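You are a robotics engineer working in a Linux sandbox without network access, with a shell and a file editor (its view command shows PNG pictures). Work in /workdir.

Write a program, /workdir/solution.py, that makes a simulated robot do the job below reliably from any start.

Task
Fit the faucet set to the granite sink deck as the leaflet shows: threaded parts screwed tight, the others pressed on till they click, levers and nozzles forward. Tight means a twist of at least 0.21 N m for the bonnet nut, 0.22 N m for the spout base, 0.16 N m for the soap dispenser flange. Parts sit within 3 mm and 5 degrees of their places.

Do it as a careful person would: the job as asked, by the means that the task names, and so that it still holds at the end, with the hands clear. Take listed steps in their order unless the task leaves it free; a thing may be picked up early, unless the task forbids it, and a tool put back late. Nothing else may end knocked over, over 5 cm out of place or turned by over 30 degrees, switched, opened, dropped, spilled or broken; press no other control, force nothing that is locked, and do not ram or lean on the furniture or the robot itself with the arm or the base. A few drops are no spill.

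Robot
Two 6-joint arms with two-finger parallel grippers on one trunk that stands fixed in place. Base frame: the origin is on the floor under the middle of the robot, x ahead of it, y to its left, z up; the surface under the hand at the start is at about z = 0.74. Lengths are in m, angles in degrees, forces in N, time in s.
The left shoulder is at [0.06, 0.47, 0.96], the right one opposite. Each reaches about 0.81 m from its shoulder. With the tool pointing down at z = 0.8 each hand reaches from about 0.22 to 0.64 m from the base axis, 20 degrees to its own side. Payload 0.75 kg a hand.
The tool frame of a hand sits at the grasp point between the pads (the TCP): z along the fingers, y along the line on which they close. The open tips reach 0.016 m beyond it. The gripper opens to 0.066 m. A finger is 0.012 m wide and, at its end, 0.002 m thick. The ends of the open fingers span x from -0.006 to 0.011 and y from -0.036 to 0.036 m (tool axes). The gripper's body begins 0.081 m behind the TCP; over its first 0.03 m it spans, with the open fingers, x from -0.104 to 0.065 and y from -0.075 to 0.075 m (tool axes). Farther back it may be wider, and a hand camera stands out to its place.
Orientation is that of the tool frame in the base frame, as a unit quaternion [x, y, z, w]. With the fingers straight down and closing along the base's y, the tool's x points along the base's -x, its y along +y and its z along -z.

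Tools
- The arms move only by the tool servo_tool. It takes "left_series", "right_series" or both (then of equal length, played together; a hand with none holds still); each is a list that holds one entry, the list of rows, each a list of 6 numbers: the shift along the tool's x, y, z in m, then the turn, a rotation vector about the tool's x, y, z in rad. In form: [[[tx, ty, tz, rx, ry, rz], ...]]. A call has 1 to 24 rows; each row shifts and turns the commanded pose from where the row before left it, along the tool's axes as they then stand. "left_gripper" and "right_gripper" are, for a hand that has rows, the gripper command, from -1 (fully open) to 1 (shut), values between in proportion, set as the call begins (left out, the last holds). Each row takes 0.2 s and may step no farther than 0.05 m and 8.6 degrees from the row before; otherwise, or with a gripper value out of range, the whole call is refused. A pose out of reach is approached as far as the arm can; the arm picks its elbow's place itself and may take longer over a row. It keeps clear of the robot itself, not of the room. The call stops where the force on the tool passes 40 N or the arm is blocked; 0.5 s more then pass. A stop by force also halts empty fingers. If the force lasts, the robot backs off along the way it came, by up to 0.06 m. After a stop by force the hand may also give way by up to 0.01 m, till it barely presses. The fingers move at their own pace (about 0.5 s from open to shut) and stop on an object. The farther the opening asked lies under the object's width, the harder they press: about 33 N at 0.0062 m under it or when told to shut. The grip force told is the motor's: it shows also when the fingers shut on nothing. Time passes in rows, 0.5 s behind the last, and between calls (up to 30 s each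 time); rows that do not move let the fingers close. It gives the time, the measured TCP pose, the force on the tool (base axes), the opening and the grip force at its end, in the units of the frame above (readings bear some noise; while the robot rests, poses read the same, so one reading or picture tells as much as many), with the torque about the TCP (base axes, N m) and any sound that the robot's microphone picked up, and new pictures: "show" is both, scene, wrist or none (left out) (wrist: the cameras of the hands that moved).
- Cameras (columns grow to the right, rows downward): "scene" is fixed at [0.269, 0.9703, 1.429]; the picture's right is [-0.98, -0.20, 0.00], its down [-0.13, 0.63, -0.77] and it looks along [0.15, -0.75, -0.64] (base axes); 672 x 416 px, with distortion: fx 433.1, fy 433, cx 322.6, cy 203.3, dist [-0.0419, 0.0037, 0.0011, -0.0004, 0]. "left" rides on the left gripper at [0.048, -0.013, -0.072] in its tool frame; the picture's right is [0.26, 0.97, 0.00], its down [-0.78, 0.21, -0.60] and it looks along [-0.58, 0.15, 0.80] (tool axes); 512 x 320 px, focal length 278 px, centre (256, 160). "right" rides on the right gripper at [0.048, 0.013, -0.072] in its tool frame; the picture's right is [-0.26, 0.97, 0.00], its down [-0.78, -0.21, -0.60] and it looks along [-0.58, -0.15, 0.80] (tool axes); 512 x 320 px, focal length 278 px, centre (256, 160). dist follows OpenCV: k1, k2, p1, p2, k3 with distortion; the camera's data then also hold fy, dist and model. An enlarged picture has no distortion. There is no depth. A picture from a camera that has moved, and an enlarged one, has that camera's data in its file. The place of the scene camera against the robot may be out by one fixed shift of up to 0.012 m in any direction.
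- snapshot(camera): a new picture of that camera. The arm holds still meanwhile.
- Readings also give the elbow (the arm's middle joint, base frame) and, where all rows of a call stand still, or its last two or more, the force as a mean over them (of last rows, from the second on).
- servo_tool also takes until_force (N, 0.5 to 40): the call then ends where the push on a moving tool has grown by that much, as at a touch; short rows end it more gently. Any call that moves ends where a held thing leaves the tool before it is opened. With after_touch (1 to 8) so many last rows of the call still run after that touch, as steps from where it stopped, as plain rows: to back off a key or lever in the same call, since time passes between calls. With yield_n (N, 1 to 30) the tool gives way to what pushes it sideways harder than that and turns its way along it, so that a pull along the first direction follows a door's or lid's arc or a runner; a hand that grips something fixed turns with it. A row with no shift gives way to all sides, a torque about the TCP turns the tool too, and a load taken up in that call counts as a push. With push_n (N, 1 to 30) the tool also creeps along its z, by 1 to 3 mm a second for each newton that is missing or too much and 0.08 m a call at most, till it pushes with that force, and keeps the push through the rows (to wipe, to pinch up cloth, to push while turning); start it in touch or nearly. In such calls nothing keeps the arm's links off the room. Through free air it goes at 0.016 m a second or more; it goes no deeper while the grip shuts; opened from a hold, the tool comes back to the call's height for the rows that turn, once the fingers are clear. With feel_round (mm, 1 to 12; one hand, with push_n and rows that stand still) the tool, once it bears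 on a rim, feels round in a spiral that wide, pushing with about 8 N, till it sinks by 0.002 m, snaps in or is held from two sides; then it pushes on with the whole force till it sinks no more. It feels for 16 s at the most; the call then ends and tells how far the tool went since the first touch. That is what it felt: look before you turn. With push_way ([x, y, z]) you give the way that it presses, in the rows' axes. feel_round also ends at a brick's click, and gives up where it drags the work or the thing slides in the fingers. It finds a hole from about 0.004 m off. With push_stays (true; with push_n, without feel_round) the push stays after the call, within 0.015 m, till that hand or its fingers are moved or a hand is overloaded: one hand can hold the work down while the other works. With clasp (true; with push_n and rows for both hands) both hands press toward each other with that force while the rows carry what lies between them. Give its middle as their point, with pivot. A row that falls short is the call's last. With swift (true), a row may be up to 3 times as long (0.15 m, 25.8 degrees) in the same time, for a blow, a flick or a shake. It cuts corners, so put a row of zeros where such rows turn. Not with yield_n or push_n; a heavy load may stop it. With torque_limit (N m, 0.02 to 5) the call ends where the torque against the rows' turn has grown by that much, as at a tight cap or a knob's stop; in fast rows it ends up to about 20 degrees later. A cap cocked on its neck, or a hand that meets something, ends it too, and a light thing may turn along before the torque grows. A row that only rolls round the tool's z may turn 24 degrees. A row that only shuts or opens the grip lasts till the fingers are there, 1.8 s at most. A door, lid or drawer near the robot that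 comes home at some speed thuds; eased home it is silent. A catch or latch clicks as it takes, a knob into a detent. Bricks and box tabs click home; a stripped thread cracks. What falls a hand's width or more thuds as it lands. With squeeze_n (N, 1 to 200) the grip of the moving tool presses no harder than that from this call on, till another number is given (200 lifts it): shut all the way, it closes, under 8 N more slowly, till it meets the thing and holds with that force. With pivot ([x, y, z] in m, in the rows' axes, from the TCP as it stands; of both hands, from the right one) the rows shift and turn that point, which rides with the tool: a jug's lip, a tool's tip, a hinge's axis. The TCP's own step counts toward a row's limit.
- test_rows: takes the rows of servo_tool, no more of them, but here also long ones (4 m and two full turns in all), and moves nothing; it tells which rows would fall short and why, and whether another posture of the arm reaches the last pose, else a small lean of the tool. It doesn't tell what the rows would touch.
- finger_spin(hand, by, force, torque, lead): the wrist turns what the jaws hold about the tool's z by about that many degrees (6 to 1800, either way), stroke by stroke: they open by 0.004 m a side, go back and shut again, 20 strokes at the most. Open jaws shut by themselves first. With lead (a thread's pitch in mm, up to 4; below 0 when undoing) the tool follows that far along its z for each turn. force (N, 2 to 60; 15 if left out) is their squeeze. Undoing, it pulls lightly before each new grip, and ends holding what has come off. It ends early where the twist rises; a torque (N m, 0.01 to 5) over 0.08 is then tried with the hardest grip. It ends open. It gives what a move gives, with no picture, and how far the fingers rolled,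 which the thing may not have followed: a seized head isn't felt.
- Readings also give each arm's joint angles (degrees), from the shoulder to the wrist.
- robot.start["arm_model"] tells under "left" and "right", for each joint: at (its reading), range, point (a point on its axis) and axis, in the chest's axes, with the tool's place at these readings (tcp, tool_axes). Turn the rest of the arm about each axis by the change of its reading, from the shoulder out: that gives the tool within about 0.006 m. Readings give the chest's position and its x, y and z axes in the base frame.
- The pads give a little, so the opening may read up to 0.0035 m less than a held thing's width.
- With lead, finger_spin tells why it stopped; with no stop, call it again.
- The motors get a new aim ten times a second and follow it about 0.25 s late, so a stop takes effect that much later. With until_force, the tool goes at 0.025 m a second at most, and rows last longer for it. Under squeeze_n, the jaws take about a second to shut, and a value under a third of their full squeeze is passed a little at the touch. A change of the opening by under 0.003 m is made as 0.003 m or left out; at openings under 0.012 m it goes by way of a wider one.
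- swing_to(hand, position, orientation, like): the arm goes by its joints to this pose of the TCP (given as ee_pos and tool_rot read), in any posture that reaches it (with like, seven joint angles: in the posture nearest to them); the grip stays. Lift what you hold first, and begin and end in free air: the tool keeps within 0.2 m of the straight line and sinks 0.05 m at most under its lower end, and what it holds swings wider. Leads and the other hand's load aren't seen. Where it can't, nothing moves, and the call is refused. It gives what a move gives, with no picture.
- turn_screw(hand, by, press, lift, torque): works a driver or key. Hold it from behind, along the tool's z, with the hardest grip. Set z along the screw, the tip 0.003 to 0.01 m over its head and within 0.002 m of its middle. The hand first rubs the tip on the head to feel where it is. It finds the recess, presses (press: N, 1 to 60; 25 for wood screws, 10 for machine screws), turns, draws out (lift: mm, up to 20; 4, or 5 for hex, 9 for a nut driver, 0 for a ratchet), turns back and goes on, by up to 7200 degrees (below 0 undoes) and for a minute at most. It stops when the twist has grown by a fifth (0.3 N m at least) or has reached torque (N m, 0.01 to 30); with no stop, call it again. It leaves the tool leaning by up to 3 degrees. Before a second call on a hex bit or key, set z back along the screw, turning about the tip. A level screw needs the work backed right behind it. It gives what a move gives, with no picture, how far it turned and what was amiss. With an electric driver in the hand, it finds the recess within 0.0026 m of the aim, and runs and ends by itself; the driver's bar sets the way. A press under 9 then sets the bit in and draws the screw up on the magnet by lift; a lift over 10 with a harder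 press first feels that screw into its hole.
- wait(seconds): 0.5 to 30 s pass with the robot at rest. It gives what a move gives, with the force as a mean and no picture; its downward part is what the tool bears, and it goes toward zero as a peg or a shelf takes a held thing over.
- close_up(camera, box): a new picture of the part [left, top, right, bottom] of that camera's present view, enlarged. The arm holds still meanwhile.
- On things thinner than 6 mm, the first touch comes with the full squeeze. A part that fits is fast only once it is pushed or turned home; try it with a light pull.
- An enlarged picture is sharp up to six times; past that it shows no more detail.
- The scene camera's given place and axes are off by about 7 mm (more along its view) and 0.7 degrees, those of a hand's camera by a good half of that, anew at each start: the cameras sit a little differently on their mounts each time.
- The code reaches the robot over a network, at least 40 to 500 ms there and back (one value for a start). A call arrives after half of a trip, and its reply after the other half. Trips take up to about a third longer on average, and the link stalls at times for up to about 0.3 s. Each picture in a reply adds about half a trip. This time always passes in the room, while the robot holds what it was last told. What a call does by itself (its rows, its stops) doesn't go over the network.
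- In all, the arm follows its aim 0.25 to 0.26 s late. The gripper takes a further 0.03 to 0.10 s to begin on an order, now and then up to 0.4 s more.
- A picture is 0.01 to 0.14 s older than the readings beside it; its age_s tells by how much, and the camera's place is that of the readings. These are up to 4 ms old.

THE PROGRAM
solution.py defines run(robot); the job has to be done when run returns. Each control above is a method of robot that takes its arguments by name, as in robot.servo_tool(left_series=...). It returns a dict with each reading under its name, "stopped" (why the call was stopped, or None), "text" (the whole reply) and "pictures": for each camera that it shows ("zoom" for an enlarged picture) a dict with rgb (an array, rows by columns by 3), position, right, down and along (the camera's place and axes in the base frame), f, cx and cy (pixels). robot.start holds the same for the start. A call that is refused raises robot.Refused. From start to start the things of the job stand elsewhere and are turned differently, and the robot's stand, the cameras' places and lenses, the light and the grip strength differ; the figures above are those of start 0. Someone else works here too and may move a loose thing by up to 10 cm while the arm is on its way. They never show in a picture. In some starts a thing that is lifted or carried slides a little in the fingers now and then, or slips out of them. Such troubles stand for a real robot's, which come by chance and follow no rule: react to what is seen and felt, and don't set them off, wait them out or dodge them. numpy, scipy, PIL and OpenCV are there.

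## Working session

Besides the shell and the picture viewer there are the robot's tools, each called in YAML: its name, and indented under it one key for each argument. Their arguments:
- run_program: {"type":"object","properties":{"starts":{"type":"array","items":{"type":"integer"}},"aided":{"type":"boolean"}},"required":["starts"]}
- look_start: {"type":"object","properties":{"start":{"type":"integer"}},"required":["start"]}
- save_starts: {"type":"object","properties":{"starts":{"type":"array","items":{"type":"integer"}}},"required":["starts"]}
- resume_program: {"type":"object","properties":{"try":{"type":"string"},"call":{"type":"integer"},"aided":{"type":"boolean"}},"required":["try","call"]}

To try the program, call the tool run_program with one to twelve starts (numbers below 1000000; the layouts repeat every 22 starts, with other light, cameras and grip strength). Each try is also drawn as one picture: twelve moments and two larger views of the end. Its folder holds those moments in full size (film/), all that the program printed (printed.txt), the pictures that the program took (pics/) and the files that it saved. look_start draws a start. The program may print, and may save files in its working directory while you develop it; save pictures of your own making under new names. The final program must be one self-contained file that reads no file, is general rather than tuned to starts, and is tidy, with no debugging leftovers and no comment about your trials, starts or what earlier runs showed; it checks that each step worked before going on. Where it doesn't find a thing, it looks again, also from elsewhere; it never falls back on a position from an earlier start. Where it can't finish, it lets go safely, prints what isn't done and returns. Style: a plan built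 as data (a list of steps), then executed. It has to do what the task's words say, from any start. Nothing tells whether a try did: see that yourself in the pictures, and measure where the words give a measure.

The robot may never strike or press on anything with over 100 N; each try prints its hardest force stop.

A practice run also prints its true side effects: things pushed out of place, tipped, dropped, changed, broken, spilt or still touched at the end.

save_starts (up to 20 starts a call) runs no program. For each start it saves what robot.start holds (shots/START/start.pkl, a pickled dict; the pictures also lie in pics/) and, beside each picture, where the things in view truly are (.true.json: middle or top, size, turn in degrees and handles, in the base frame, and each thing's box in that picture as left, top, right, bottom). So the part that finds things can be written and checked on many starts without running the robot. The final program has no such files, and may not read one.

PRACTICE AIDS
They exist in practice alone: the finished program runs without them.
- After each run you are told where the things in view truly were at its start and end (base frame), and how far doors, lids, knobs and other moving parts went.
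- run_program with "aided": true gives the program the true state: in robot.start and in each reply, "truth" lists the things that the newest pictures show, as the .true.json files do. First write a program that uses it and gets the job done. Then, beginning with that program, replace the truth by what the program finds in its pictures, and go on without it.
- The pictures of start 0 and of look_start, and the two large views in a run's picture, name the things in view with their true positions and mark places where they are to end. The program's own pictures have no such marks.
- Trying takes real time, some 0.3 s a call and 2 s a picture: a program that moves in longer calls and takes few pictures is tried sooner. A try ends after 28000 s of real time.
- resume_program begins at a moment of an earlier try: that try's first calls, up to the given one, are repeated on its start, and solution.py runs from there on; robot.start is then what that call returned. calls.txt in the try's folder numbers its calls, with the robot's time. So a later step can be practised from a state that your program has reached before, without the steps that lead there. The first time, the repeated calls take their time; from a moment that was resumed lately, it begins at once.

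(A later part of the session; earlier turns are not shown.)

```bash
cd /workdir; cat src/50_grasp.py src/60_route.py
```

```text
# ---------------------------------------------------------------- grasps

SPINS = np.arange(0, 360, 5) * DEG
PITCHES = np.arange(-175, 181, 5) * DEG
PADS = shift(3 * MM, 0, 9 * MM)


@dataclass(frozen=True)
class Grip:
    """A round or hexagonal stretch of a part's axis that the fingers may close on (mm, degrees).

    Only a firm grip serves to fasten the part. On a soft part the fingers shut no farther than a given gap.
    The stretch may also lie on a nozzle that sticks out at some height.
    """
    low: float
    high: float
    width: float
    opening: float = 0.0
    sides: int = 0
    cost: float = 0.0
    shut: float = 0.0
    depth: float = 9.0
    steepest: float = 62.0
    firm: bool = True
    nozzle: float = 0.0

    @property
    def frame(self):
        return shift(z=self.nozzle * MM) @ turn(1, math.pi / 2 * bool(self.nozzle))

    @property
    def gap(self):
        return min((self.opening or self.width + 16) * MM, GRIP_OPEN)

    def poses(self):
        """Tool poses in the part's frame, by spin about the stretch and pitch from its top."""
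        length, pitch = self.high - self.low, PITCHES
        pad_z = 16.5 - np.minimum(min(length / 2, self.depth), max(self.depth, 9) - 3 * np.sin(pitch) ** 2)
        pad_x = 3 + np.clip(2 * np.sin(2 * pitch), -1, 1) * max(0, 5 - length / 3)
        corners = (16.5 - pad_z) * -np.cos(pitch) - (np.array([[-2], [8]]) - pad_x) * np.sin(pitch)
        middle = (self.low + self.high) / 2
        height = np.where(np.cos(pitch) > 0, np.maximum(middle, self.low - corners.min(0)), np.minimum(middle, self.high - corners.max(0)))
        return self.frame @ turn(2, SPINS)[:, None] @ shift(z=height * MM) @ hand_down(0, pitch) @ shift(-pad_x * MM, 0, -pad_z * MM)


GRIPS = {
    "gasket": [Grip(-depth, 3 + depth, 52, 66, cost=cost, shut=46.5) for depth, cost in ((4.5, 0), (2, 1.5), (0, 3))],
    "cartridge": [Grip(27, 36, 12.6, 30)],
    "spout base": [Grip(14, 34, 36)],
    "nut": [Grip(2.5, 15, 32, sides=6), Grip(2.5, 15, 36, 48, cost=2, firm=False)],
    "escutcheon": [Grip(10, 29, 45.5)],
    "lever": [Grip(14, 30, 27), Grip(20, 30, 27, cost=0.3)],
    "button": [Grip(10, 17, 22, 36)],
    "cap": [Grip(2.5, 15, 35.4), Grip(10, 16, 35.4, 45, cost=2, depth=3.5, firm=False)],
    "cover": [Grip(27, 51, 42.5, 58)],
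    "flange": [Grip(9, 22, 31)],
    "holder": [Grip(23, 40, 32), Grip(33, 40, 31, 41, cost=2, depth=3.5, firm=False)],
    "pump": [Grip(53.5, 61, 22, 32), Grip(63, 78, 7, 17, cost=0.3, depth=5), Grip(30, 50, 12, 22, cost=0.3),
             Grip(53.5, 61, 22, 31, cost=1.5, depth=3), Grip(30, 50, 12, 21, cost=1.5, depth=2.7)],
    "pump head": [Grip(3, 20, 23), Grip(14, 21, 23, 33, cost=2, depth=3.5, firm=False),
                  Grip(18, 36, 6.8, 18, cost=2, firm=False, nozzle=18)],
    "sprayer": [Grip(34, 58, 24), Grip(60, 80, 25.5, cost=0.1), Grip(88, 106, 26.8, cost=0.2),
                Grip(34, 58, 24, 31, cost=1.5), Grip(10, 28, 20, 28, cost=2, firm=False)],
    "spout": [Grip(low, low + 20, 20, 38, cost=low / 100, depth=12, steepest=82) for low in (52, 72, 92, 112)],
    "air gap body": [Grip(12, 32, 30)],
    "soap stud": [Grip(4, 15, 20)],
}
# The top faces that the fingertips can press on: inner and outer radius, and height (mm).
TOPS = {"gasket": (14, 26, 3), "lever": (4.5, 12, 32), "button": (0, 10, 18.5), "cap": (0, 16, 16), "cover": (0, 16, 57.5),
        "holder": (11.7, 15.4, 40), "pump head": (0, 10, 22)}
KEYED = ("lever", "pump head", "sprayer", "spout")
# The parts whose weight matters (N), with their centres of gravity (mm).
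WEIGHTS = {"spout": (5.0, (37, 0, 125))}
# The torques that the shoulder can lift against, and that a part can put on the pads without turning (N m).
SHOULDER_TORQUE, PAD_TORQUE = 12.4, 0.09

# How a part can rest on the table: the lean of its axis and its roll about it (degrees), and how unusual that is.
STANDING, UPSIDE_DOWN = (0, 0, 0), (180, 0, 1)
RESTS = {
    "gasket": [STANDING],
    "cartridge": [STANDING, (79.6, 0, 1)],
    "spout base": [STANDING, (105, 0, 1), UPSIDE_DOWN],
    "nut": [STANDING, (90, 0, 1), UPSIDE_DOWN],
    "escutcheon": [STANDING, (97, 0, 1), UPSIDE_DOWN],
    "lever": [STANDING, (93.5, 82.5, 1), (93.5, -82.5, 1), (174, 0, 1)],
    "button": [STANDING, (45, 0, 1), UPSIDE_DOWN],
    "cap": [STANDING, (90, 0, 1), UPSIDE_DOWN],
    "cover": [STANDING, (90, 0, 0)],
    "flange": [STANDING, (107, 0, 1), UPSIDE_DOWN],
    "holder": [STANDING, (105, 0, 1), (56, 0, 1), UPSIDE_DOWN],
    "pump": [(81, 0, 0)],
    "pump head": [STANDING, (90, 81, 1), (90, -81, 1), UPSIDE_DOWN],
    "sprayer": [(89, 90, 0), (89, -90, 0)],
    "spout": [(91, 90, 1), (91, -90, 1)],
}


def family(kind):
    """The kind without its colour."""
    return kind.split(" ", 1)[1] if kind.startswith(("red ", "blue ", "hot ", "cold ")) else kind


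class Grasps:
    """All the ways to hold one kind of part, as arrays by grip, spin and pitch."""

    def __init__(self, kind, shape, hand):
        self.hand, self.grips, self.keyed = hand, GRIPS[family(kind)], family(kind) in KEYED
        self.round = not self.keyed and not self.grips[0].sides
        self.poses = np.array([grip.poses() for grip in self.grips])
        self.rests = rest_poses(kind, shape)
        self.weight, self.balance = WEIGHTS.get(kind, (0.0, None))
        self.costs = np.zeros(self.poses.shape[:3])
        self.flimsy = np.reshape([0 if grip.firm else np.inf for grip in self.grips], (-1, 1, 1))
        for grip, poses, costs in zip(self.grips, self.poses, self.costs):
            costs += grip.cost
            if kind == "spout":
                costs += np.where(np.abs(np.cos(SPINS)) < 0.6, (np.cos(SPINS) / 0.3) ** 2, np.inf)[:, None]
            if grip.sides:
                costs[np.abs(wrap(SPINS - math.pi / 2, 2 * math.pi / grip.sides)) > DEG] = np.inf
            points = np.vstack([hand.points(gap) - [0, 0, back] for gap in ((grip.width + 7) * MM, grip.gap) for back in (0, 15 * MM)])
            room = self.room(shape, shape.solid, poses if self.keyed else poses[:1], points, np.tile(np.array([0.5, 0.5, 6])[hand.margins], 4))
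            costs += np.where(room < 0, np.inf, 0)
            if self.keyed:
                places = apply(inverse(grip.frame), (np.moveaxis(np.indices(shape.solid.shape), 0, -1) - 1) * shape.cell + shape.low)
                outlying = shape.solid & (np.linalg.norm(places[..., :2], axis=-1) >= (grip.width / 2 + 2.5) * MM)
                room = self.room(shape, outlying, poses, hand.points(grip.width * MM), 0)
                costs += np.where(room < 1.5, np.inf, np.maximum(4 - room, 0) / 1.5)

    @staticmethod
    def room(shape, solid, poses, points, needed):
        """By how many mm more than needed the points of the hand clear, at each pose, some cells of a shape."""
        room = ndimage.distance_transform_edt(~np.pad(solid, 14)) * shape.cell / MM
        cells = (np.clip(shape.cells(apply(row, points)) + 14, 0, np.array(room.shape) - 1) for row in poses)
        return np.array([(room[tuple(np.moveaxis(row, -1, 0))] - needed).min(-1) for row in cells])

    def strain(self, arm, pose, grasps):
        """By how much the shoulder and the pads are overtaxed when the part is lifted from a pose (N m)."""
        tools, middle = pose @ grasps, (pose @ shift(*np.multiply(self.balance, MM)))[:3, 3]
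        on_pads = (np.cross(middle - (tools @ PADS)[..., :3, 3], self.weight * UP) * tools[..., :3, 1]).sum(-1)
        return arm.loads(arm.solve(tools), (5, middle, self.weight))[1] - SHOULDER_TORQUE, np.abs(on_pads) - PAD_TORQUE

    def rate(self, arm, pose, relief, budget=np.inf, any_spin=False):
        """Cost of each grasp for a part at this pose: infinite where the arm can't take and lift it within the budget."""
        costs = self.costs.min(1, keepdims=True) + 0 * self.poses[..., 0, 0] if any_spin else self.costs.copy()
        costs[-self.poses[..., :3, 2] @ pose[2, :3] < math.cos(self.grips[0].steepest * DEG)] = np.inf
        index = costs < budget
        costs[index] += posture_costs(arm, pose @ self.poses[index])
        if self.weight:
            index = costs < budget
            costs[index] += [5, 100] @ np.maximum(self.strain(arm, pose, self.poses[index]), 0)
        for k, grip in enumerate(self.grips):
            for gap, dip in ((grip.gap, 3.5 * MM), (grip.width * MM, 0.5 * MM)):
                for index in np.array_split(np.argwhere((costs < budget)[k]), 6):
                    points = apply(pose @ self.poses[(k, *index.T)], self.hand.points(gap))
                    costs[(k, *index.T)] += relief.crowding(points, self.hand.margins, dip) / 2
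        return np.where(costs < budget, costs, np.inf)

    def shared(self, costs):
        """A round part may be turned in the hand at no cost, so any spin counts for all."""
        return costs if self.keyed else np.broadcast_to(costs.min(1, keepdims=True), costs.shape)


def posture_costs(arm, tools):
    """Infinite where the arm can't stand at the tool pose, just above it and just behind it; else low for an easy posture."""
    behind = tools @ shift(z=-0.035)
    q, above = arm.solve(tools), arm.solve(shift(z=0.05) @ tools)
    back, camera = arm.solve(behind, q), (behind @ [0.058, 0, -0.08, 1])[..., [0, 2]]
    fine = (arm.comfortable(q) & arm.comfortable(above) & arm.reaches(back) & (np.abs(q[..., 3] - above[..., 3]) < 40 * DEG)
            & (tools[..., 0, 3] - arm.hand * tools[..., 0, 2] > 0.16) & (camera > np.add(BODY, 0.018)).any(-1))
    bend, kink = np.minimum(q[..., 2], above[..., 2]) - arm.crank, np.minimum(np.abs(q[..., 4]), np.abs(above[..., 4]))
    cost = (((tools[..., 2, 0] + 0.35) / 0.6) ** 2 + (tools[..., 2, 1] / 0.5) ** 2 + (22 * DEG / bend) ** 3 + (27 * DEG / kink) ** 3
            + (q[..., 1] / (67 * DEG)) ** 20 + (back[..., 2] / (152 * DEG)) ** 30 + (q[..., 3] / (100 * DEG)) ** 4 + (q[..., 5] / (140 * DEG)) ** 4)
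    return np.where(fine, cost, np.inf)


def rest_poses(kind, shape):
    """The poses in which a part lies on the plane z = 0 with its middle over the origin, each with how unusual it is."""
    poses = []
    for lean, roll, oddness in RESTS.get(family(kind), ()):
        pose = turn(1, lean * DEG) @ turn(2, roll * DEG)
        middle = apply(pose, shape.middle[None])[0]
        poses.append((shift(-middle[0], -middle[1], -apply(pose, shape.points)[:, 2].min()) @ pose, oddness))
    return poses
# ---------------------------------------------------------------- routes

DETOUR = 2.5
HOPELESS = 60


@dataclass
class Move:
    """Take a part with this arm and grasp, and bring it to the pose."""
    cost: float
    arm: Arm
    grip: Grip
    grasp: np.ndarray
    pose: np.ndarray
    final: bool

    def __lt__(self, other):
        return self.cost < other.cost


def stroke_costs(costs, steps):
    """Cost of starting at each spin and turning clockwise by so many steps of spin."""
    return np.mean([np.roll(costs, k, 1) for k in range(steps + 1)], 0)


class Router:
    """Chooses the arm and grasp that get a part to its goal, if need be by way of a free spot on the table."""

    def __init__(self, scene, arms):
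        self.scene, self.arms, self.known = scene, arms, {}

    def grasps(self, thing):
        if thing.kind not in self.known:
            self.known[thing.kind] = Grasps(thing.kind, thing.shape, self.scene.hand)
        return self.known[thing.kind]

    def best(self, grasps, arm, taking, leaving, pose, final):
        """The cheapest move, given the costs of the grasps at both ends."""
        total = taking + grasps.shared(leaving)
        grip, spin, pitch = np.unravel_index(total.argmin(), total.shape)
        if not grasps.keyed:
            pose = pose @ turn(2, SPINS[leaving[grip, :, pitch].argmin()] - SPINS[spin])
        return Move(total.min(), arm, grasps.grips[grip], grasps.poses[grip, spin, pitch], pose, final)

    def spots(self, relief, radius):
        """Free places among the things on the table, the roomiest first."""
        area = ConvexHull(self.scene.area).equations
        grid = np.stack(np.meshgrid(np.arange(0.27, 0.6, 0.006), np.arange(-0.5, 0.5, 0.006)), -1).reshape(-1, 2)
        grid = grid[(grid @ area[:, :2].T + area[:, 2] < -radius).all(1)]
        room = cv2.distanceTransform((relief.maps[0] < relief.table).astype(np.uint8), cv2.DIST_L2, 5)[relief.cells(grid)] * relief.CELL
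        spots = []
        for index in np.argsort(np.abs(grid[:, 1]) / 6 - np.minimum(room, radius + 0.04)):
            if room[index] > radius and all(np.linalg.norm(grid[index] - spot) > 0.045 for spot in spots):
                spots.append(grid[index])
        return spots[:24]

    def onward(self, grasps, pose, relief, finishing, budget):
        """Cost of taking a part up again from this pose and getting it home."""
        upright = pose[2, 2] > 0.99 and grasps.round
        return min((grasps.rate(arm, pose, relief, budget - grasps.shared(costs), upright) + grasps.shared(costs)).min()
                   for arm, costs in finishing.items())

    def with_caution(self, search, thing, *details):
        """The move that a search finds with wide margins round all things, else with narrower ones."""
        for caution in (1.0, 0.33, 0.0):
            move = search(thing, *details, self.scene.relief(thing, caution))
            if move.cost < HOPELESS:
                return move
        raise Failed(f"there is no way to get at the {thing.kind}")

    def next_move(self, thing, goal, step):
        return self.with_caution(self.search, thing, goal, step)

    def next_turn(self, thing, goal):
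        return self.with_caution(self.search_turn, thing, goal)

    def regrasp(self, thing, threaded):
        return self.with_caution(self.search_hold, thing, threaded)

    def push_on(self, thing):
        return self.with_caution(self.search_push, thing)

    def search(self, thing, goal, step, relief):
        """The first move of the cheapest way to bring a part to its goal."""
        grasps = self.grasps(thing)
        taking = {arm: grasps.rate(arm, thing.pose, relief) for arm in self.arms}
        fitting = {arm: grasps.rate(arm, goal, relief, any_spin=not grasps.keyed) + grasps.flimsy for arm in self.arms}
        if step.twist:
            fitting = {arm: np.minimum(stroke_costs(costs, 12), stroke_costs(costs, 6) + 1.5) for arm, costs in fitting.items()}
        best = min(self.best(grasps, arm, taking[arm], fitting[arm], goal, True) for arm in self.arms)
        best.cost, finishing = min(best.cost, HOPELESS), dict(fitting)
        for angle in np.arange(-160, 181, 20) * DEG if thing.kind == "sprayer" else ():
            pose, detour = goal @ turn(2, angle), DETOUR + abs(angle)
            for arm in self.arms:
                leaving = grasps.rate(arm, pose, relief, best.cost - detour) + detour + grasps.flimsy
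                finishing[arm] = np.minimum(finishing[arm], leaving)
                best = min(best, self.best(grasps, arm, taking[arm], leaving, pose, True))
        least = DETOUR + 1 + sum(min(costs.min() for costs in end.values()) for end in (taking, finishing))
        for pose, detour in self.stopovers(thing, relief):
            if best.cost <= least:
                break
            for arm in self.arms:
                budget = best.cost - detour - min(costs.min() for costs in finishing.values()) - grasps.shared(taking[arm])
                leaving = grasps.rate(arm, shift(z=2.5 * MM) @ pose, relief, budget, grasps.round)
                move = self.best(grasps, arm, taking[arm], leaving + detour, pose, False)
                if move < best:
                    progress = angle_between(thing.pose[:3, 2], UP) - angle_between(pose[:3, 2], UP)
                    move.cost += min(self.onward(grasps, pose, relief, finishing, best.cost - move.cost), 30 - 5 * progress)
                    best = min(best, move)
        return best

    def search_turn(self, thing, goal, relief):
        """The move that turns a part in its seat as far as it can towards its goal."""
        grasps, moves = self.grasps(thing), []
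        angle = heading(inverse(thing.pose) @ goal)
        for arm in self.arms:
            worst = grasps.rate(arm, thing.pose, relief)
            for turned in np.linspace(0, angle, int(abs(angle) / (15 * DEG)) + 2)[1:]:
                pose = thing.pose @ turn(2, turned)
                worst = np.maximum(worst, grasps.rate(arm, pose, relief, np.where(np.isfinite(worst), np.inf, 0)))
                moves.append(self.best(grasps, arm, worst, 10 * abs(angle - turned), pose, True))
        return min(moves)

    def search_hold(self, thing, threaded, relief):
        """The move that takes hold of a part where it is."""
        grasps, moves = self.grasps(thing), []
        for arm in self.arms:
            costs = grasps.rate(arm, thing.pose, relief) + grasps.flimsy
            if threaded:
                costs += stroke_costs(grasps.rate(arm, thing.pose, relief, any_spin=True), 6)
            moves.append(self.best(grasps, arm, costs, np.zeros_like(costs), thing.pose, True))
        return min(moves)

    def search_push(self, thing, relief):
        """The move that sets the fingertips on a part's top, as upright as can be."""
        inner, outer, height = TOPS[family(thing.kind)]
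        grip, moves = Grip(height, height, 0, inner + outer - 2), []
        grasps = (turn(2, SPINS)[:, None] @ shift(z=height * MM) @ hand_down(0, PITCHES[np.abs(PITCHES) < 50 * DEG])).reshape(-1, 4, 4)
        grasps = grasps @ shift(-3 * MM, 0, -16.5 * MM)
        tools = thing.pose @ grasps
        shared = relief.crowding(apply(tools, self.scene.hand.points(grip.gap)), self.scene.hand.margins) + 30 * (1 + grasps[:, 2, 2])
        for arm in self.arms:
            costs = shared + posture_costs(arm, tools)
            moves.append(Move(costs.min(), arm, grip, grasps[costs.argmin()], thing.pose, True))
        return min(moves)

    def drag(self, handle, motion):
        """The move that holds a stud while the deck makes a motion, best with one finger behind it."""
        scene, grasps = self.scene, self.grasps(handle)
        after = [thing if thing.loose else thing.moved(motion) for thing in scene.things if thing is not handle]
        ends = (handle.pose, scene.relief(handle)), (motion @ handle.pose, scene.relief(things=after))
        slip = 5 * (1 - np.abs((handle.pose @ grasps.poses)[..., :3, 1] @ unit((ends[1][0] - handle.pose)[:3, 3])))
        costs = {arm: sum(grasps.rate(arm, *end) for end in ends) + slip for arm in self.arms}
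        return min(self.best(grasps, arm, costs[arm], np.zeros_like(costs[arm]), motion @ handle.pose, True) for arm in self.arms)

    def nudge(self, edge, motion):
        """The arm and tool pose with which the shut fingers push along an edge's x while it makes a motion."""
        yaws, tilts = np.meshgrid(np.arange(-60, 61, 10) * DEG, np.arange(20, 71, 5) * DEG)
        tools = edge @ hand_down(yaws.ravel(), tilts.ravel()) @ shift(-3 * MM, 0, -16.5 * MM)
        shared = self.scene.relief().crowding(apply(shift(-0.02) @ tools, self.scene.hand.points(0)), self.scene.hand.margins)
        shared += 3 * (1 - tools[:, :3, 2] @ edge[:3, 0])
        costs = [shared + posture_costs(arm, tools) + posture_costs(arm, motion @ tools) for arm in self.arms]
        if np.min(costs) >= HOPELESS:
            raise Failed("there is no way to push the deck back")
        which, index = np.unravel_index(np.argmin(costs), np.shape(costs))
        return self.arms[which], tools[index]

    def clear_away(self, thing, coming):
        """The move that takes a part to a spot which stays free when other things come."""
        grasps, moves = self.grasps(thing), [Move(HOPELESS, *[None] * 5)]
        later = self.scene.relief(thing, things=self.scene.things + coming)
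        taking = {arm: np.minimum(*[grasps.rate(arm, thing.pose, self.scene.relief(thing, caution)) + risk for caution, risk in ((1, 0), (0.33, 3))])
                  for arm in self.arms}
        for (pose, detour), arm in itertools.product(self.stopovers(thing, later), self.arms):
            if min(moves).cost > DETOUR + 1 + taking[arm].min():
                leaving = grasps.rate(arm, shift(z=2.5 * MM) @ pose, later, min(moves).cost - detour - grasps.shared(taking[arm]), grasps.round)
                moves.append(self.best(grasps, arm, taking[arm], leaving + detour, pose, False))
        if min(moves).cost >= HOPELESS:
            raise Failed(f"there is no way to clear the {thing.kind} away")
        return min(moves)

    def aside(self, arm, thing, hold):
        """A pose on the table at which an arm can leave the part that it holds, else the one where it took it."""
        relief, hand, options = self.scene.relief(thing), self.scene.hand, [(HOPELESS, thing.pose)]
        for pose, detour in self.stopovers(thing, relief):
            poses = pose @ turn(2, [0] if self.grasps(thing).keyed else SPINS[::3])
            tools = shift(z=2.5 * MM) @ poses @ inverse(hold)
            costs = detour + posture_costs(arm, tools) + relief.crowding(apply(tools, hand.points(arm.gap + 0.012)), hand.margins)
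            options.append((costs.min(), poses[costs.argmin()]))
        return min(options, key=MERIT)[1]

    def stopovers(self, thing, relief):
        """Poses in which a part can be left on the table and taken anew, with the cost of doing so."""
        grasps = self.grasps(thing)
        for spot in self.spots(relief, 0.02):
            for rest, oddness in grasps.rests:
                for yaw in SPINS[::6] if grasps.keyed or abs(rest[2, 2]) < 0.99 else [0] if grasps.round else SPINS[:12:3]:
                    pose = shift(*spot, self.scene.table) @ turn(2, yaw) @ rest
                    if not relief.touches(apply(pose, thing.shape.sparse), 2).any():
                        yield pose, DETOUR + 2 * oddness
```

```bash
cd /workdir; cat src/10_arm.py; cat dev/full.py
```

```text
# ---------------------------------------------------------------- arms

GRIP_OPEN = 0.066
STILL = [0.0] * 6
# How far a joint stays behind its command: by friction, by friction for each N m of load, and by sagging under it.
FRICTION = np.array([0.13, 0.43, 0.33, 0.1, 0.17, 0.17]) * DEG
FRICTION_BY_LOAD = np.array([0, 0.085, 0, 0, 0, 0]) * DEG
SAG = np.array([0, 0.18, 0.09, 0.5, 0.5, 0]) * DEG
REVERSAL = np.array([0.3, 0.08, 0.3, 0.3, 0.3, 0.3]) * DEG
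STIFFNESS = np.array([155, 250, 330, 50, 100, 20])


class Arm:
    """One arm. Joint vectors are true angles: the readings plus the calibrated offsets and sag."""

    def __init__(self, robot, name):
        self.robot, self.name = robot, name
        self.side = 1 if name == "left" else -1
        model = robot.start["arm_model"][name]
        self.used = [i for i, (low, high) in enumerate(model["range"]) if high > low]
        self.signs = np.array([-self.side, 1, 1, -self.side, 1, -self.side])
        self.limits = np.radians(model["range"])[self.used] + np.outer([5, 1.5, 5, 5, 5, 5], [1, -1]) * DEG
        shoulder, elbow, wrist = np.array(model["point"])[self.used][[1, 2, 4]]
        self.shoulder = shoulder + robot.start["chest position"]
        self.upper = np.linalg.norm(elbow - shoulder)
        self.fore = np.linalg.norm(wrist - elbow)
        self.hand = np.linalg.norm(model["tcp"] - wrist)
        self.crank = angle_between(elbow - shoulder, UP) - model["at"][self.used[1]] * DEG
        self.errors, self.clicks = np.zeros(len(ERROR_SPREAD)), 0
        self.note(robot.start)
        self.goal, self.way, self.trim, self.push, self.burden = self.q, np.zeros(6), np.zeros(3), 0.0, 0.0
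        self.aim, self.aim_known, self.cut_short = self.aim_for(self.goal), False, False
        self.grip = -1.0
        self.sample = View(self, robot.start["pictures"][name])

    # -- kinematics

    def chain(self, q):
        """Frames of the six joints and of the tool; q may be an array of joint vectors."""
        q = np.moveaxis(np.asarray(q), -1, 0)
        base = shift(*self.shoulder) @ turn(2, q[0])
        upper = base @ turn(1, q[1])
        elbow = upper @ shift(self.upper * math.sin(self.crank), 0, self.upper * math.cos(self.crank)) @ turn(1, q[2])
        fore = elbow @ shift(z=self.fore) @ turn(2, q[3])
        wrist = fore @ turn(1, q[4])
        roll = wrist @ turn(2, q[5])
        return base, upper, elbow, fore, wrist, roll, roll @ shift(z=self.hand)

    def solve(self, tool, near=None):
        """Joint angles for tool poses (NaN where out of reach), with the wrist posture closest to near."""
        wrist = tool[..., :3, 3] - self.hand * tool[..., :3, 2] - self.shoulder
        cosine = ((wrist ** 2).sum(-1) - self.upper ** 2 - self.fore ** 2) / (2 * self.upper * self.fore)
        bend = np.arccos(np.where(np.abs(cosine) <= 1, cosine, np.nan))
        bearing = np.arctan2(wrist[..., 1], wrist[..., 0])
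        lean = (np.arctan2(np.hypot(wrist[..., 0], wrist[..., 1]), wrist[..., 2])
                - np.arctan2(self.fore * np.sin(bend), self.upper + self.fore * np.cos(bend)))
        rest = turn(1, -lean - bend) @ turn(2, -bearing) @ tool
        q = np.stack([bearing, lean - self.crank, bend + self.crank, np.arctan2(rest[..., 1, 2], rest[..., 0, 2]),
                      np.arccos(np.clip(rest[..., 2, 2], -1, 1)), np.arctan2(rest[..., 2, 1], -rest[..., 2, 0])], -1)
        flipped = wrap(q * [1, 1, 1, 1, -1, 1] + [0, 0, 0, math.pi, 0, math.pi])
        if near is None:
            flip = np.abs(q[..., 3]) > 115 * DEG
        else:
            flip = np.abs(wrap(flipped - near)[..., 3]) < np.abs(wrap(q - near)[..., 3])
        return np.where(flip[..., None], flipped, q)

    def reaches(self, q):
        """Within the joint limits, and with the elbow neither stretched nor folded."""
        inside = ((q > self.limits[:, 0]) & (q < self.limits[:, 1])).all(-1)
        return inside & (q[..., 2] > self.crank + 16 * DEG) & (q[..., 2] < 155 * DEG)

    def comfortable(self, q):
        """Within reach, and away from the straight wrist."""
        return self.reaches(q) & (np.abs(q[..., 4]) > 14 * DEG)

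    def axes(self, q):
        frames = self.chain(q)
        return (np.array([frame[..., :3, 3] for frame in frames[:6]]),
                np.array([frame[..., :3, k] for frame, k in zip(frames, (2, 1, 1, 2, 1, 2))]), frames[-1])

    def levers(self, q):
        """How far the tool sinks for a unit turn of each joint."""
        pivots, axes, tool = self.axes(q)
        return -np.cross(axes, tool[:3, 3] - pivots)[:, 2]

    def loads(self, q, *carried):
        """Rough torque on each joint (N m) from the arm's own weight, and from what it carries (link, middle, weight)."""
        pivots, axes, tool = self.axes(q)
        weights = [(1, (pivots[1] + pivots[2]) / 2, 8.0), (2, (pivots[2] + pivots[4]) / 2, 8.0),
                   (5, pivots[4] + 0.09 * tool[..., :3, 2] - 0.01 * tool[..., :3, 0], 9.0), *carried]
        return np.array([sum((axes[j] * np.cross(middle - pivots[j], -weight * UP)).sum(-1)
                             for link, middle, weight in weights if link >= j) for j in range(6)])

    def reading_error(self, read):
        loads = self.loads(read)
        return self.errors[:6] + self.errors[6:12] * loads + self.errors[12:18] * np.tanh(loads / 0.05)

    @property
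    def q(self):
        return self.read + self.reading_error(self.read)

    @property
    def pose(self):
        return self.chain(self.q)[-1]

    @property
    def target(self):
        """The pose at which the tool is meant to be."""
        return self.chain(self.goal)[-1]

    @property
    def give(self):
        """How far the tool yields upward for each newton."""
        return (self.levers(self.goal) ** 2 / STIFFNESS).sum()

    # -- motion

    def note(self, reply):
        """Takes over the readings of a reply."""
        self.reply = reply
        tool = shift(*reply[self.name + "_ee_pos"])
        tool[:3, :3] = Rotation.from_quat(reply[self.name + "_tool_rot"]).as_matrix()
        coarse = np.radians(reply[self.name + "_joint angles"])[self.used] * self.signs
        pivots, axes, rough = self.axes(coarse)
        moves = np.cross(axes, rough[:3, 3] - pivots).T
        self.read = coarse + moves.T @ np.linalg.solve(moves @ moves.T + 0.01 * np.eye(3), tool[:3, 3] - rough[:3, 3])
        self.force = np.array(reply.get(self.name + "_mean force", reply[self.name + "_wrist_force"]))
        self.torque = np.array(reply[self.name + "_torque"])
        self.gap = reply[self.name + "_finger_gap"]
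        sounds = reply.get("heard") or ""
        self.clicks += sounds.count("snap") + sounds.count("click") - sounds.count("pop")
        return reply

    def aim_for(self, q):
        """The pose to command so that the soft joints, moving their present way, get to q."""
        loads = self.loads(q)
        lead = (FRICTION + FRICTION_BY_LOAD * np.abs(loads)) * self.way - SAG * loads
        lead += self.levers(q) * (self.push - self.burden) / STIFFNESS
        return shift(*self.trim) @ self.chain(q - self.reading_error(q - self.errors[:6]) + lead)[-1]

    def call(self, rows, **options):
        """One servo call. If it is cut short, the robot's command goes on from the measured pose."""
        reply = self.note(self.robot.servo_tool(**{self.name + "_series": [rows], self.name + "_gripper": self.grip}, **options))
        self.cut_short = bool(reply["stopped"]) or "out of reach" in reply["text"]
        if self.cut_short:
            self.goal, self.aim, self.aim_known, self.push = self.q, self.chain(self.read)[-1], False, 0.0
        return reply

    def play(self, path, rest=2, show="none", resumes=3, **options):
        """Moves through joint vectors that lie close together, one row for each.

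        A soft load may seem to leave the fingers for a moment; unless they then close further, the move goes on.
        """
        rows, gap = [], self.gap
        for q in path:
            self.way = np.clip(self.way + (q - self.goal) / REVERSAL, -1, 1)
            if self.push:
                self.way[1:3] = np.sign(self.push)
            self.goal, aim = q, self.aim_for(q)
            step = to_step(inverse(self.aim) @ aim)
            count = int(max(np.linalg.norm(step[:3]) / 0.048, np.linalg.norm(step[3:]) / (8.4 * DEG))) + 1
            poses = [from_step(step * k / count) for k in range(count + 1)]
            rows += [to_step(inverse(a) @ b).tolist() for a, b in zip(poses, poses[1:])]
            self.aim = aim
        rows += [STILL] * rest
        for first in range(-(-len(rows) % 24), len(rows), 24):
            self.call(rows[max(first, 0):first + 24], show=show if first + 24 == len(rows) else "none", **options)
            if self.cut_short:
                break
        if resumes and "left the tool" in (self.reply["stopped"] or "") and abs(self.gap - gap) < 2.5 * MM:
            nearest = np.abs(np.subtract(path, self.goal)).max(1).argmin()
            return self.play(path[nearest:], rest, show, resumes - 1, **options)
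        return self.reply

    def journey(self, path, **options):
        """Like play, but swings through the stretches with a straight wrist, which rows can't always pass."""
        straight = np.abs(np.array(path)[:, 4]) < 10 * DEG
        if not straight.any() or straight[-1]:
            return self.play(path, **options)
        first = straight.argmax()
        after = first + straight[first:].argmin()
        self.play(path[:first])
        if self.cut_short:
            return self.reply
        if not self.swing(path[after]):
            return self.play(path[first:], **options)
        return self.journey(path[after:], **options)

    def legs(self, vias):
        """Joint vectors from the present goal through the vias, about a row apart."""
        path = [self.goal]
        for q in vias:
            tools = self.chain(np.linspace(path[-1], q, 9))[-1]
            steps = np.array([to_step(step) for step in inverse(tools[:-1]) @ tools[1:]])
            rows = max(np.linalg.norm(steps[:, :3], axis=1).max() / 0.04, np.linalg.norm(steps[:, 3:], axis=1).max() / (7.5 * DEG))
            path += list(np.linspace(path[-1], q, int(8 * rows) + 2)[1:])
        return path[1:]

    def through(self, tools):
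        """Joint vectors for a series of tool poses."""
        path = [self.goal]
        for tool in tools:
            path.append(self.solve(tool, path[-1]))
        if np.isnan(path).any():
            raise Failed("out of reach")
        return path[1:]

    def glide(self, tool, step=0.012, **options):
        """Moves the tool in a straight line."""
        start = self.target
        change = to_step(inverse(start) @ tool)
        count = int(max(np.linalg.norm(change[:3]), np.linalg.norm(change[3:]) * 0.15) / step) + 1
        return self.play(self.through([start @ from_step(change * (k + 1) / count) for k in range(count)]), **options)

    def learn_trim(self, gain=(0.7, 0.7, 0.7)):
        """Corrects the following commands by what the arm now falls short of its goal."""
        self.trim = self.trim + np.multiply(gain, (self.target - self.pose)[:3, 3])

    def approach(self, tool, way):
        """Comes up to a pose along a way, with stops at which the aim is corrected; returns False if something holds the tool back."""
        for distance in (0.016, 0.006, 0):
            self.glide(shift(*-distance * way) @ tool, step=0.008 if distance else 0.004)
            if self.cut_short or (self.target - self.pose)[:3, 3] @ way > 5 * MM + distance / 8:
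                return False
            if distance:
                self.learn_trim()
        return True

    def ease(self):
        """Takes a downward push off."""
        self.push = 0
        self.glide(shift(z=(self.pose - self.target)[2, 3] - MM) @ self.target)

    def swing(self, q):
        """Goes to q by the joints, which also makes the commanded pose known again; returns False if that is refused."""
        self.trim, self.push = np.zeros(3), 0.0
        aim = self.aim_for(q)
        like = np.zeros(7)
        like[self.used] = np.degrees(q * self.signs)
        try:
            self.note(self.robot.swing_to(hand=self.name, position=aim[:3, 3].tolist(), like=like.tolist(),
                                          orientation=Rotation.from_matrix(aim[:3, :3]).as_quat().tolist()))
        except self.robot.Refused:
            return False
        self.goal, self.aim, self.aim_known = q, aim, True
        return True

    def set_gap(self, gap):
        self.grip = float(np.clip(1 - 2 * gap / GRIP_OPEN, -1, 1))

    def fingers(self, gap, **options):
        self.set_gap(gap)
        return self.call([STILL] * 2, **options)

    def view(self):
        """The picture that came with the last move, or a new one."""
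        if self.name not in self.reply["pictures"]:
            self.call([STILL], show="wrist")
        return View(self, self.reply["pictures"][self.name])
"""whole job with logging"""
from harness import *
import traceback,resource
def note(*a):
    say(*a);print(*a,file=H.steps,flush=True)
def now(): return f'#{H.base+H.robot.n}'
class J(Job):
    def find_all(s,views,steps,points=None):
        t=time.process_time();H.quiet=True;r=super().find_all(views,steps,points);H.quiet=False
        note('FIND',now(),len(views),'missing',r,round(time.process_time()-t),'s');s.V=views
        if points is not None: pickle.dump(([a.errors for a in s.arms],points,s.arm.reply.get('truth')),open('cal.pkl','wb'))
        return r
    stored=False
    def survey(s,steps):
        if s.stored: s.stored=False;return
        old=[(t.kind,t.middle) for t in s.scene.things];super().survey(steps)
        if not old: save_scene(s)
        for th in s.scene.things:
            d=[np.linalg.norm(m-th.middle) for k,m in old if k==th.kind]
            if old and (not d or min(d)>.004):
                note('  MOVED',th.kind,fmt(th.middle,n=0),'by',round(min(d or [9])*1e3),'lean',round(angle_between(th.pose[:3,2],UP)/DEG))
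                o=s.scene.around(th.middle,th);b=best_views(s.V,apply(th.pose,th.shape.points),o,1)
                if b: tile(overlay(th.shape,th.pose,b[0],size=160,others=o,text=f'{now()} found {th.kind}'))
    def fit(s,step):
        i=PLAN.index(step);snap(s,f'{i}_{H.base+H.robot.n}');note(f'STEP {i} {step.part} {now()} t{s.arm.reply["time_s"]:.0f}')
        if s.arm.reply["time_s"]>getattr(H,'cap',1e9): raise TimeoutError
        try: super().fit(step)
        except Exception as e:
            note('  TROUBLE',now(),repr(e),'<',' '.join(f.name for f in traceback.extract_tb(e.__traceback__)[1:]))
            try: scene_zoom(s.arm.pose[:3,3],.12,'trouble');wide(s.arm.view(),'trouble')
            except Exception as e2: say('nopic',e2)
            raise
    def free_hand(s):
        try: super().free_hand()
        except Exception as e: note('  FREE TROUBLE',now(),repr(e),'<',' '.join(f.name for f in traceback.extract_tb(e.__traceback__)[1:]));raise
    def grab(s,thing,move):
        T=thing.pose@move.grasp
        note(f'  grab {now()} {move.arm.name[0]} cost {move.cost:.0f} grip {thing.kind} {move.grip.low}/{move.grip.depth} tilt {math.degrees(math.acos(-T[2,2])):.0f} at {fmt(thing.middle,n=0)}'+('' if move.final else f' > {fmt(move.pose[:2,3],n=0)}'))
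        super().grab(thing,move)
    def enter(s,step,seat):
        n=H.robot.n;r=super().enter(step,seat);note(f'  enter {now()} calls {H.robot.n-n}','MISS' if r is None else fmt((r-seat)[:2,3]));return r
    def let_go(s):
        if s.load.kind=='gasket':
            P=s.arm.pose@s.hold;note(f'  drop {now()} lean {angle_between(P[:3,2],UP)/DEG:.1f} at',fmt((P-s.home(PLAN[0]))[:3,3]),'gap',s.arm.gap)
        super().let_go()
    def measure_hold(s):
        super().measure_hold()
        if s.load.kind=='gasket':
            P=s.arm.pose@s.hold;say(f'   ring lean {angle_between(P[:3,2],UP)/DEG:.1f} at',fmt((P-s.home(PLAN[0]))[:3,3]),'hold',fmt(s.hold[:3,3]),'gap',s.arm.gap,s.arm.reply[s.arm.name+'_grip_force'])
    def sight_load(s,p):
        h=s.arm.pose@s.hold;super().sight_load(p);note('  sighted',now(),fmt((s.arm.pose@s.hold-h)[:3,3]),'hold',fmt(s.hold[:3,3]))
    def lower(s,goal,depth):
        r=super().lower(goal,depth);note(f'  lower {now()} lean {fmt(r/DEG,1)} at',fmt((s.arm.pose@s.hold-s.home(PLAN[0]))[:3,3]),'aim',fmt((goal-s.home(PLAN[0]))[:2,3]),'gap',s.arm.gap)
        try: scene_zoom(goal[:3,3],.05,'lower')
        except Exception as e: say('nopic',e)
        return r
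    def tow(s,step,thing):
        p=thing.pose;r=super().tow(step,thing)
        if r: note('  TOW',now(),fmt((thing.pose-p)[:3,3]))
        return r
    def swing_deck(s,side,angle):
        d=s.scene.deck.pose;super().swing_deck(side,angle);note('  SWING',now(),side,round(angle/DEG),fmt((s.scene.deck.pose-d)[:2,3]),'gap',s.arm.gap)
    def face(s,goal):
        r=super().face(goal)
        if abs(heading(r))>0: note(f'  face {now()} {heading(r)/DEG:.1f}')
        return r
    def drag(s,side,pose):
        d=s.scene.deck.pose;r=super().drag(side,pose);note(f'  DRAG {now()} {side} {fmt((pose-d)[:2,3])} {heading(inverse(d)@pose)/DEG:.1f} {r}');return r
    def screw(s,step,seat):
        n=H.robot.n;r=super().screw(step,seat);note(f'  screw {now()} calls {H.robot.n-n} twist {r:.2f}');return r
    def fasten(s,step,seat):
        r=super().fasten(step,seat)
        if not r: note('  NOT FAST',now())
        return r
    def fasten_again(s,step,thing):
        c=sum(a.clicks for a in s.arms);r=super().fasten_again(step,thing);note('  again',now(),r,'clicks',sum(a.clicks for a in s.arms)-c);return r
    def check(s,step,thing):
        r=super().check(step,thing);P=thing.middle
        T=sorted([t for t in s.arm.reply.get('truth') or [] if family(step.part).split()[-1] in t['name'] and 'deck' not in t['name']],key=lambda t:np.linalg.norm(P-t['centre']))[:1]
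        note(f'  check {now()} h {r[0]*1e3:.1f} turn {r[1]/DEG:.1f} lean {angle_between(thing.pose[:3,2],UP)/DEG:.0f}',*[f"| true foot {t['foot_top_z'][0]*1e3-808-step.seat:.0f} tilt {t['tilt']}" for t in T]);return r
def begin(robot):
    H.steps=open('steps.txt','w');return start(robot)
def whole(w):
    names(w)
    try: w.carry_out();w.withdraw();note('LEFT',[s.part for s in w.to_do],now(),'t',round(w.arm.reply['time_s']),'cpu',round(time.process_time()),'real',round(time.time()-H.t0),'MB',resource.getrusage(0).ru_maxrss>>10)
    except Exception: note('CRASH',traceback.format_exc()[-330:])
    finally: flush()
def which(robot):
    for n in range(22):
        try:
            if np.allclose(pickle.load(open(f'/workdir/shots/{n}/start.pkl','rb'))['left_ee_pos'],robot.start['left_ee_pos'],atol=2e-4): return n
        except FileNotFoundError: pass
def quick(robot,cls,plan=PLAN):
    """a job that starts from the stored survey of this start"""
    n=which(robot);d=sorted(glob.glob(f'/workdir/runs/03[12]_start{n}'))[-1];w=cls(begin(robot),plan);w.number=n;w.stored=True;names(w)
    for a,e in zip(w.arms,pickle.load(open(d+'/cal.pkl','rb'))[0]):
        w.scene.table=TABLE+HEADROOM-.02;w.arm=a;w.park()
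    for a,e in zip(w.arms,pickle.load(open(d+'/cal.pkl','rb'))[0]):
        a.errors=e;a.sample.locate();a.swing(a.q)
    w.scene.table,T=pickle.load(open(d+'/things.pkl','rb'))
    for k,p,l in T: w.scene.add(k,p,l)
    if not w.scene.of_kind('rails'): w.scene.add('rails',w.scene.of_kind('tray')[0].pose,True)
    w.scene.area=np.vstack([apply(t.pose,t.shape.sparse)[:,:2] for t in w.scene.things if t.kind!='sprayer'])
    return w
```

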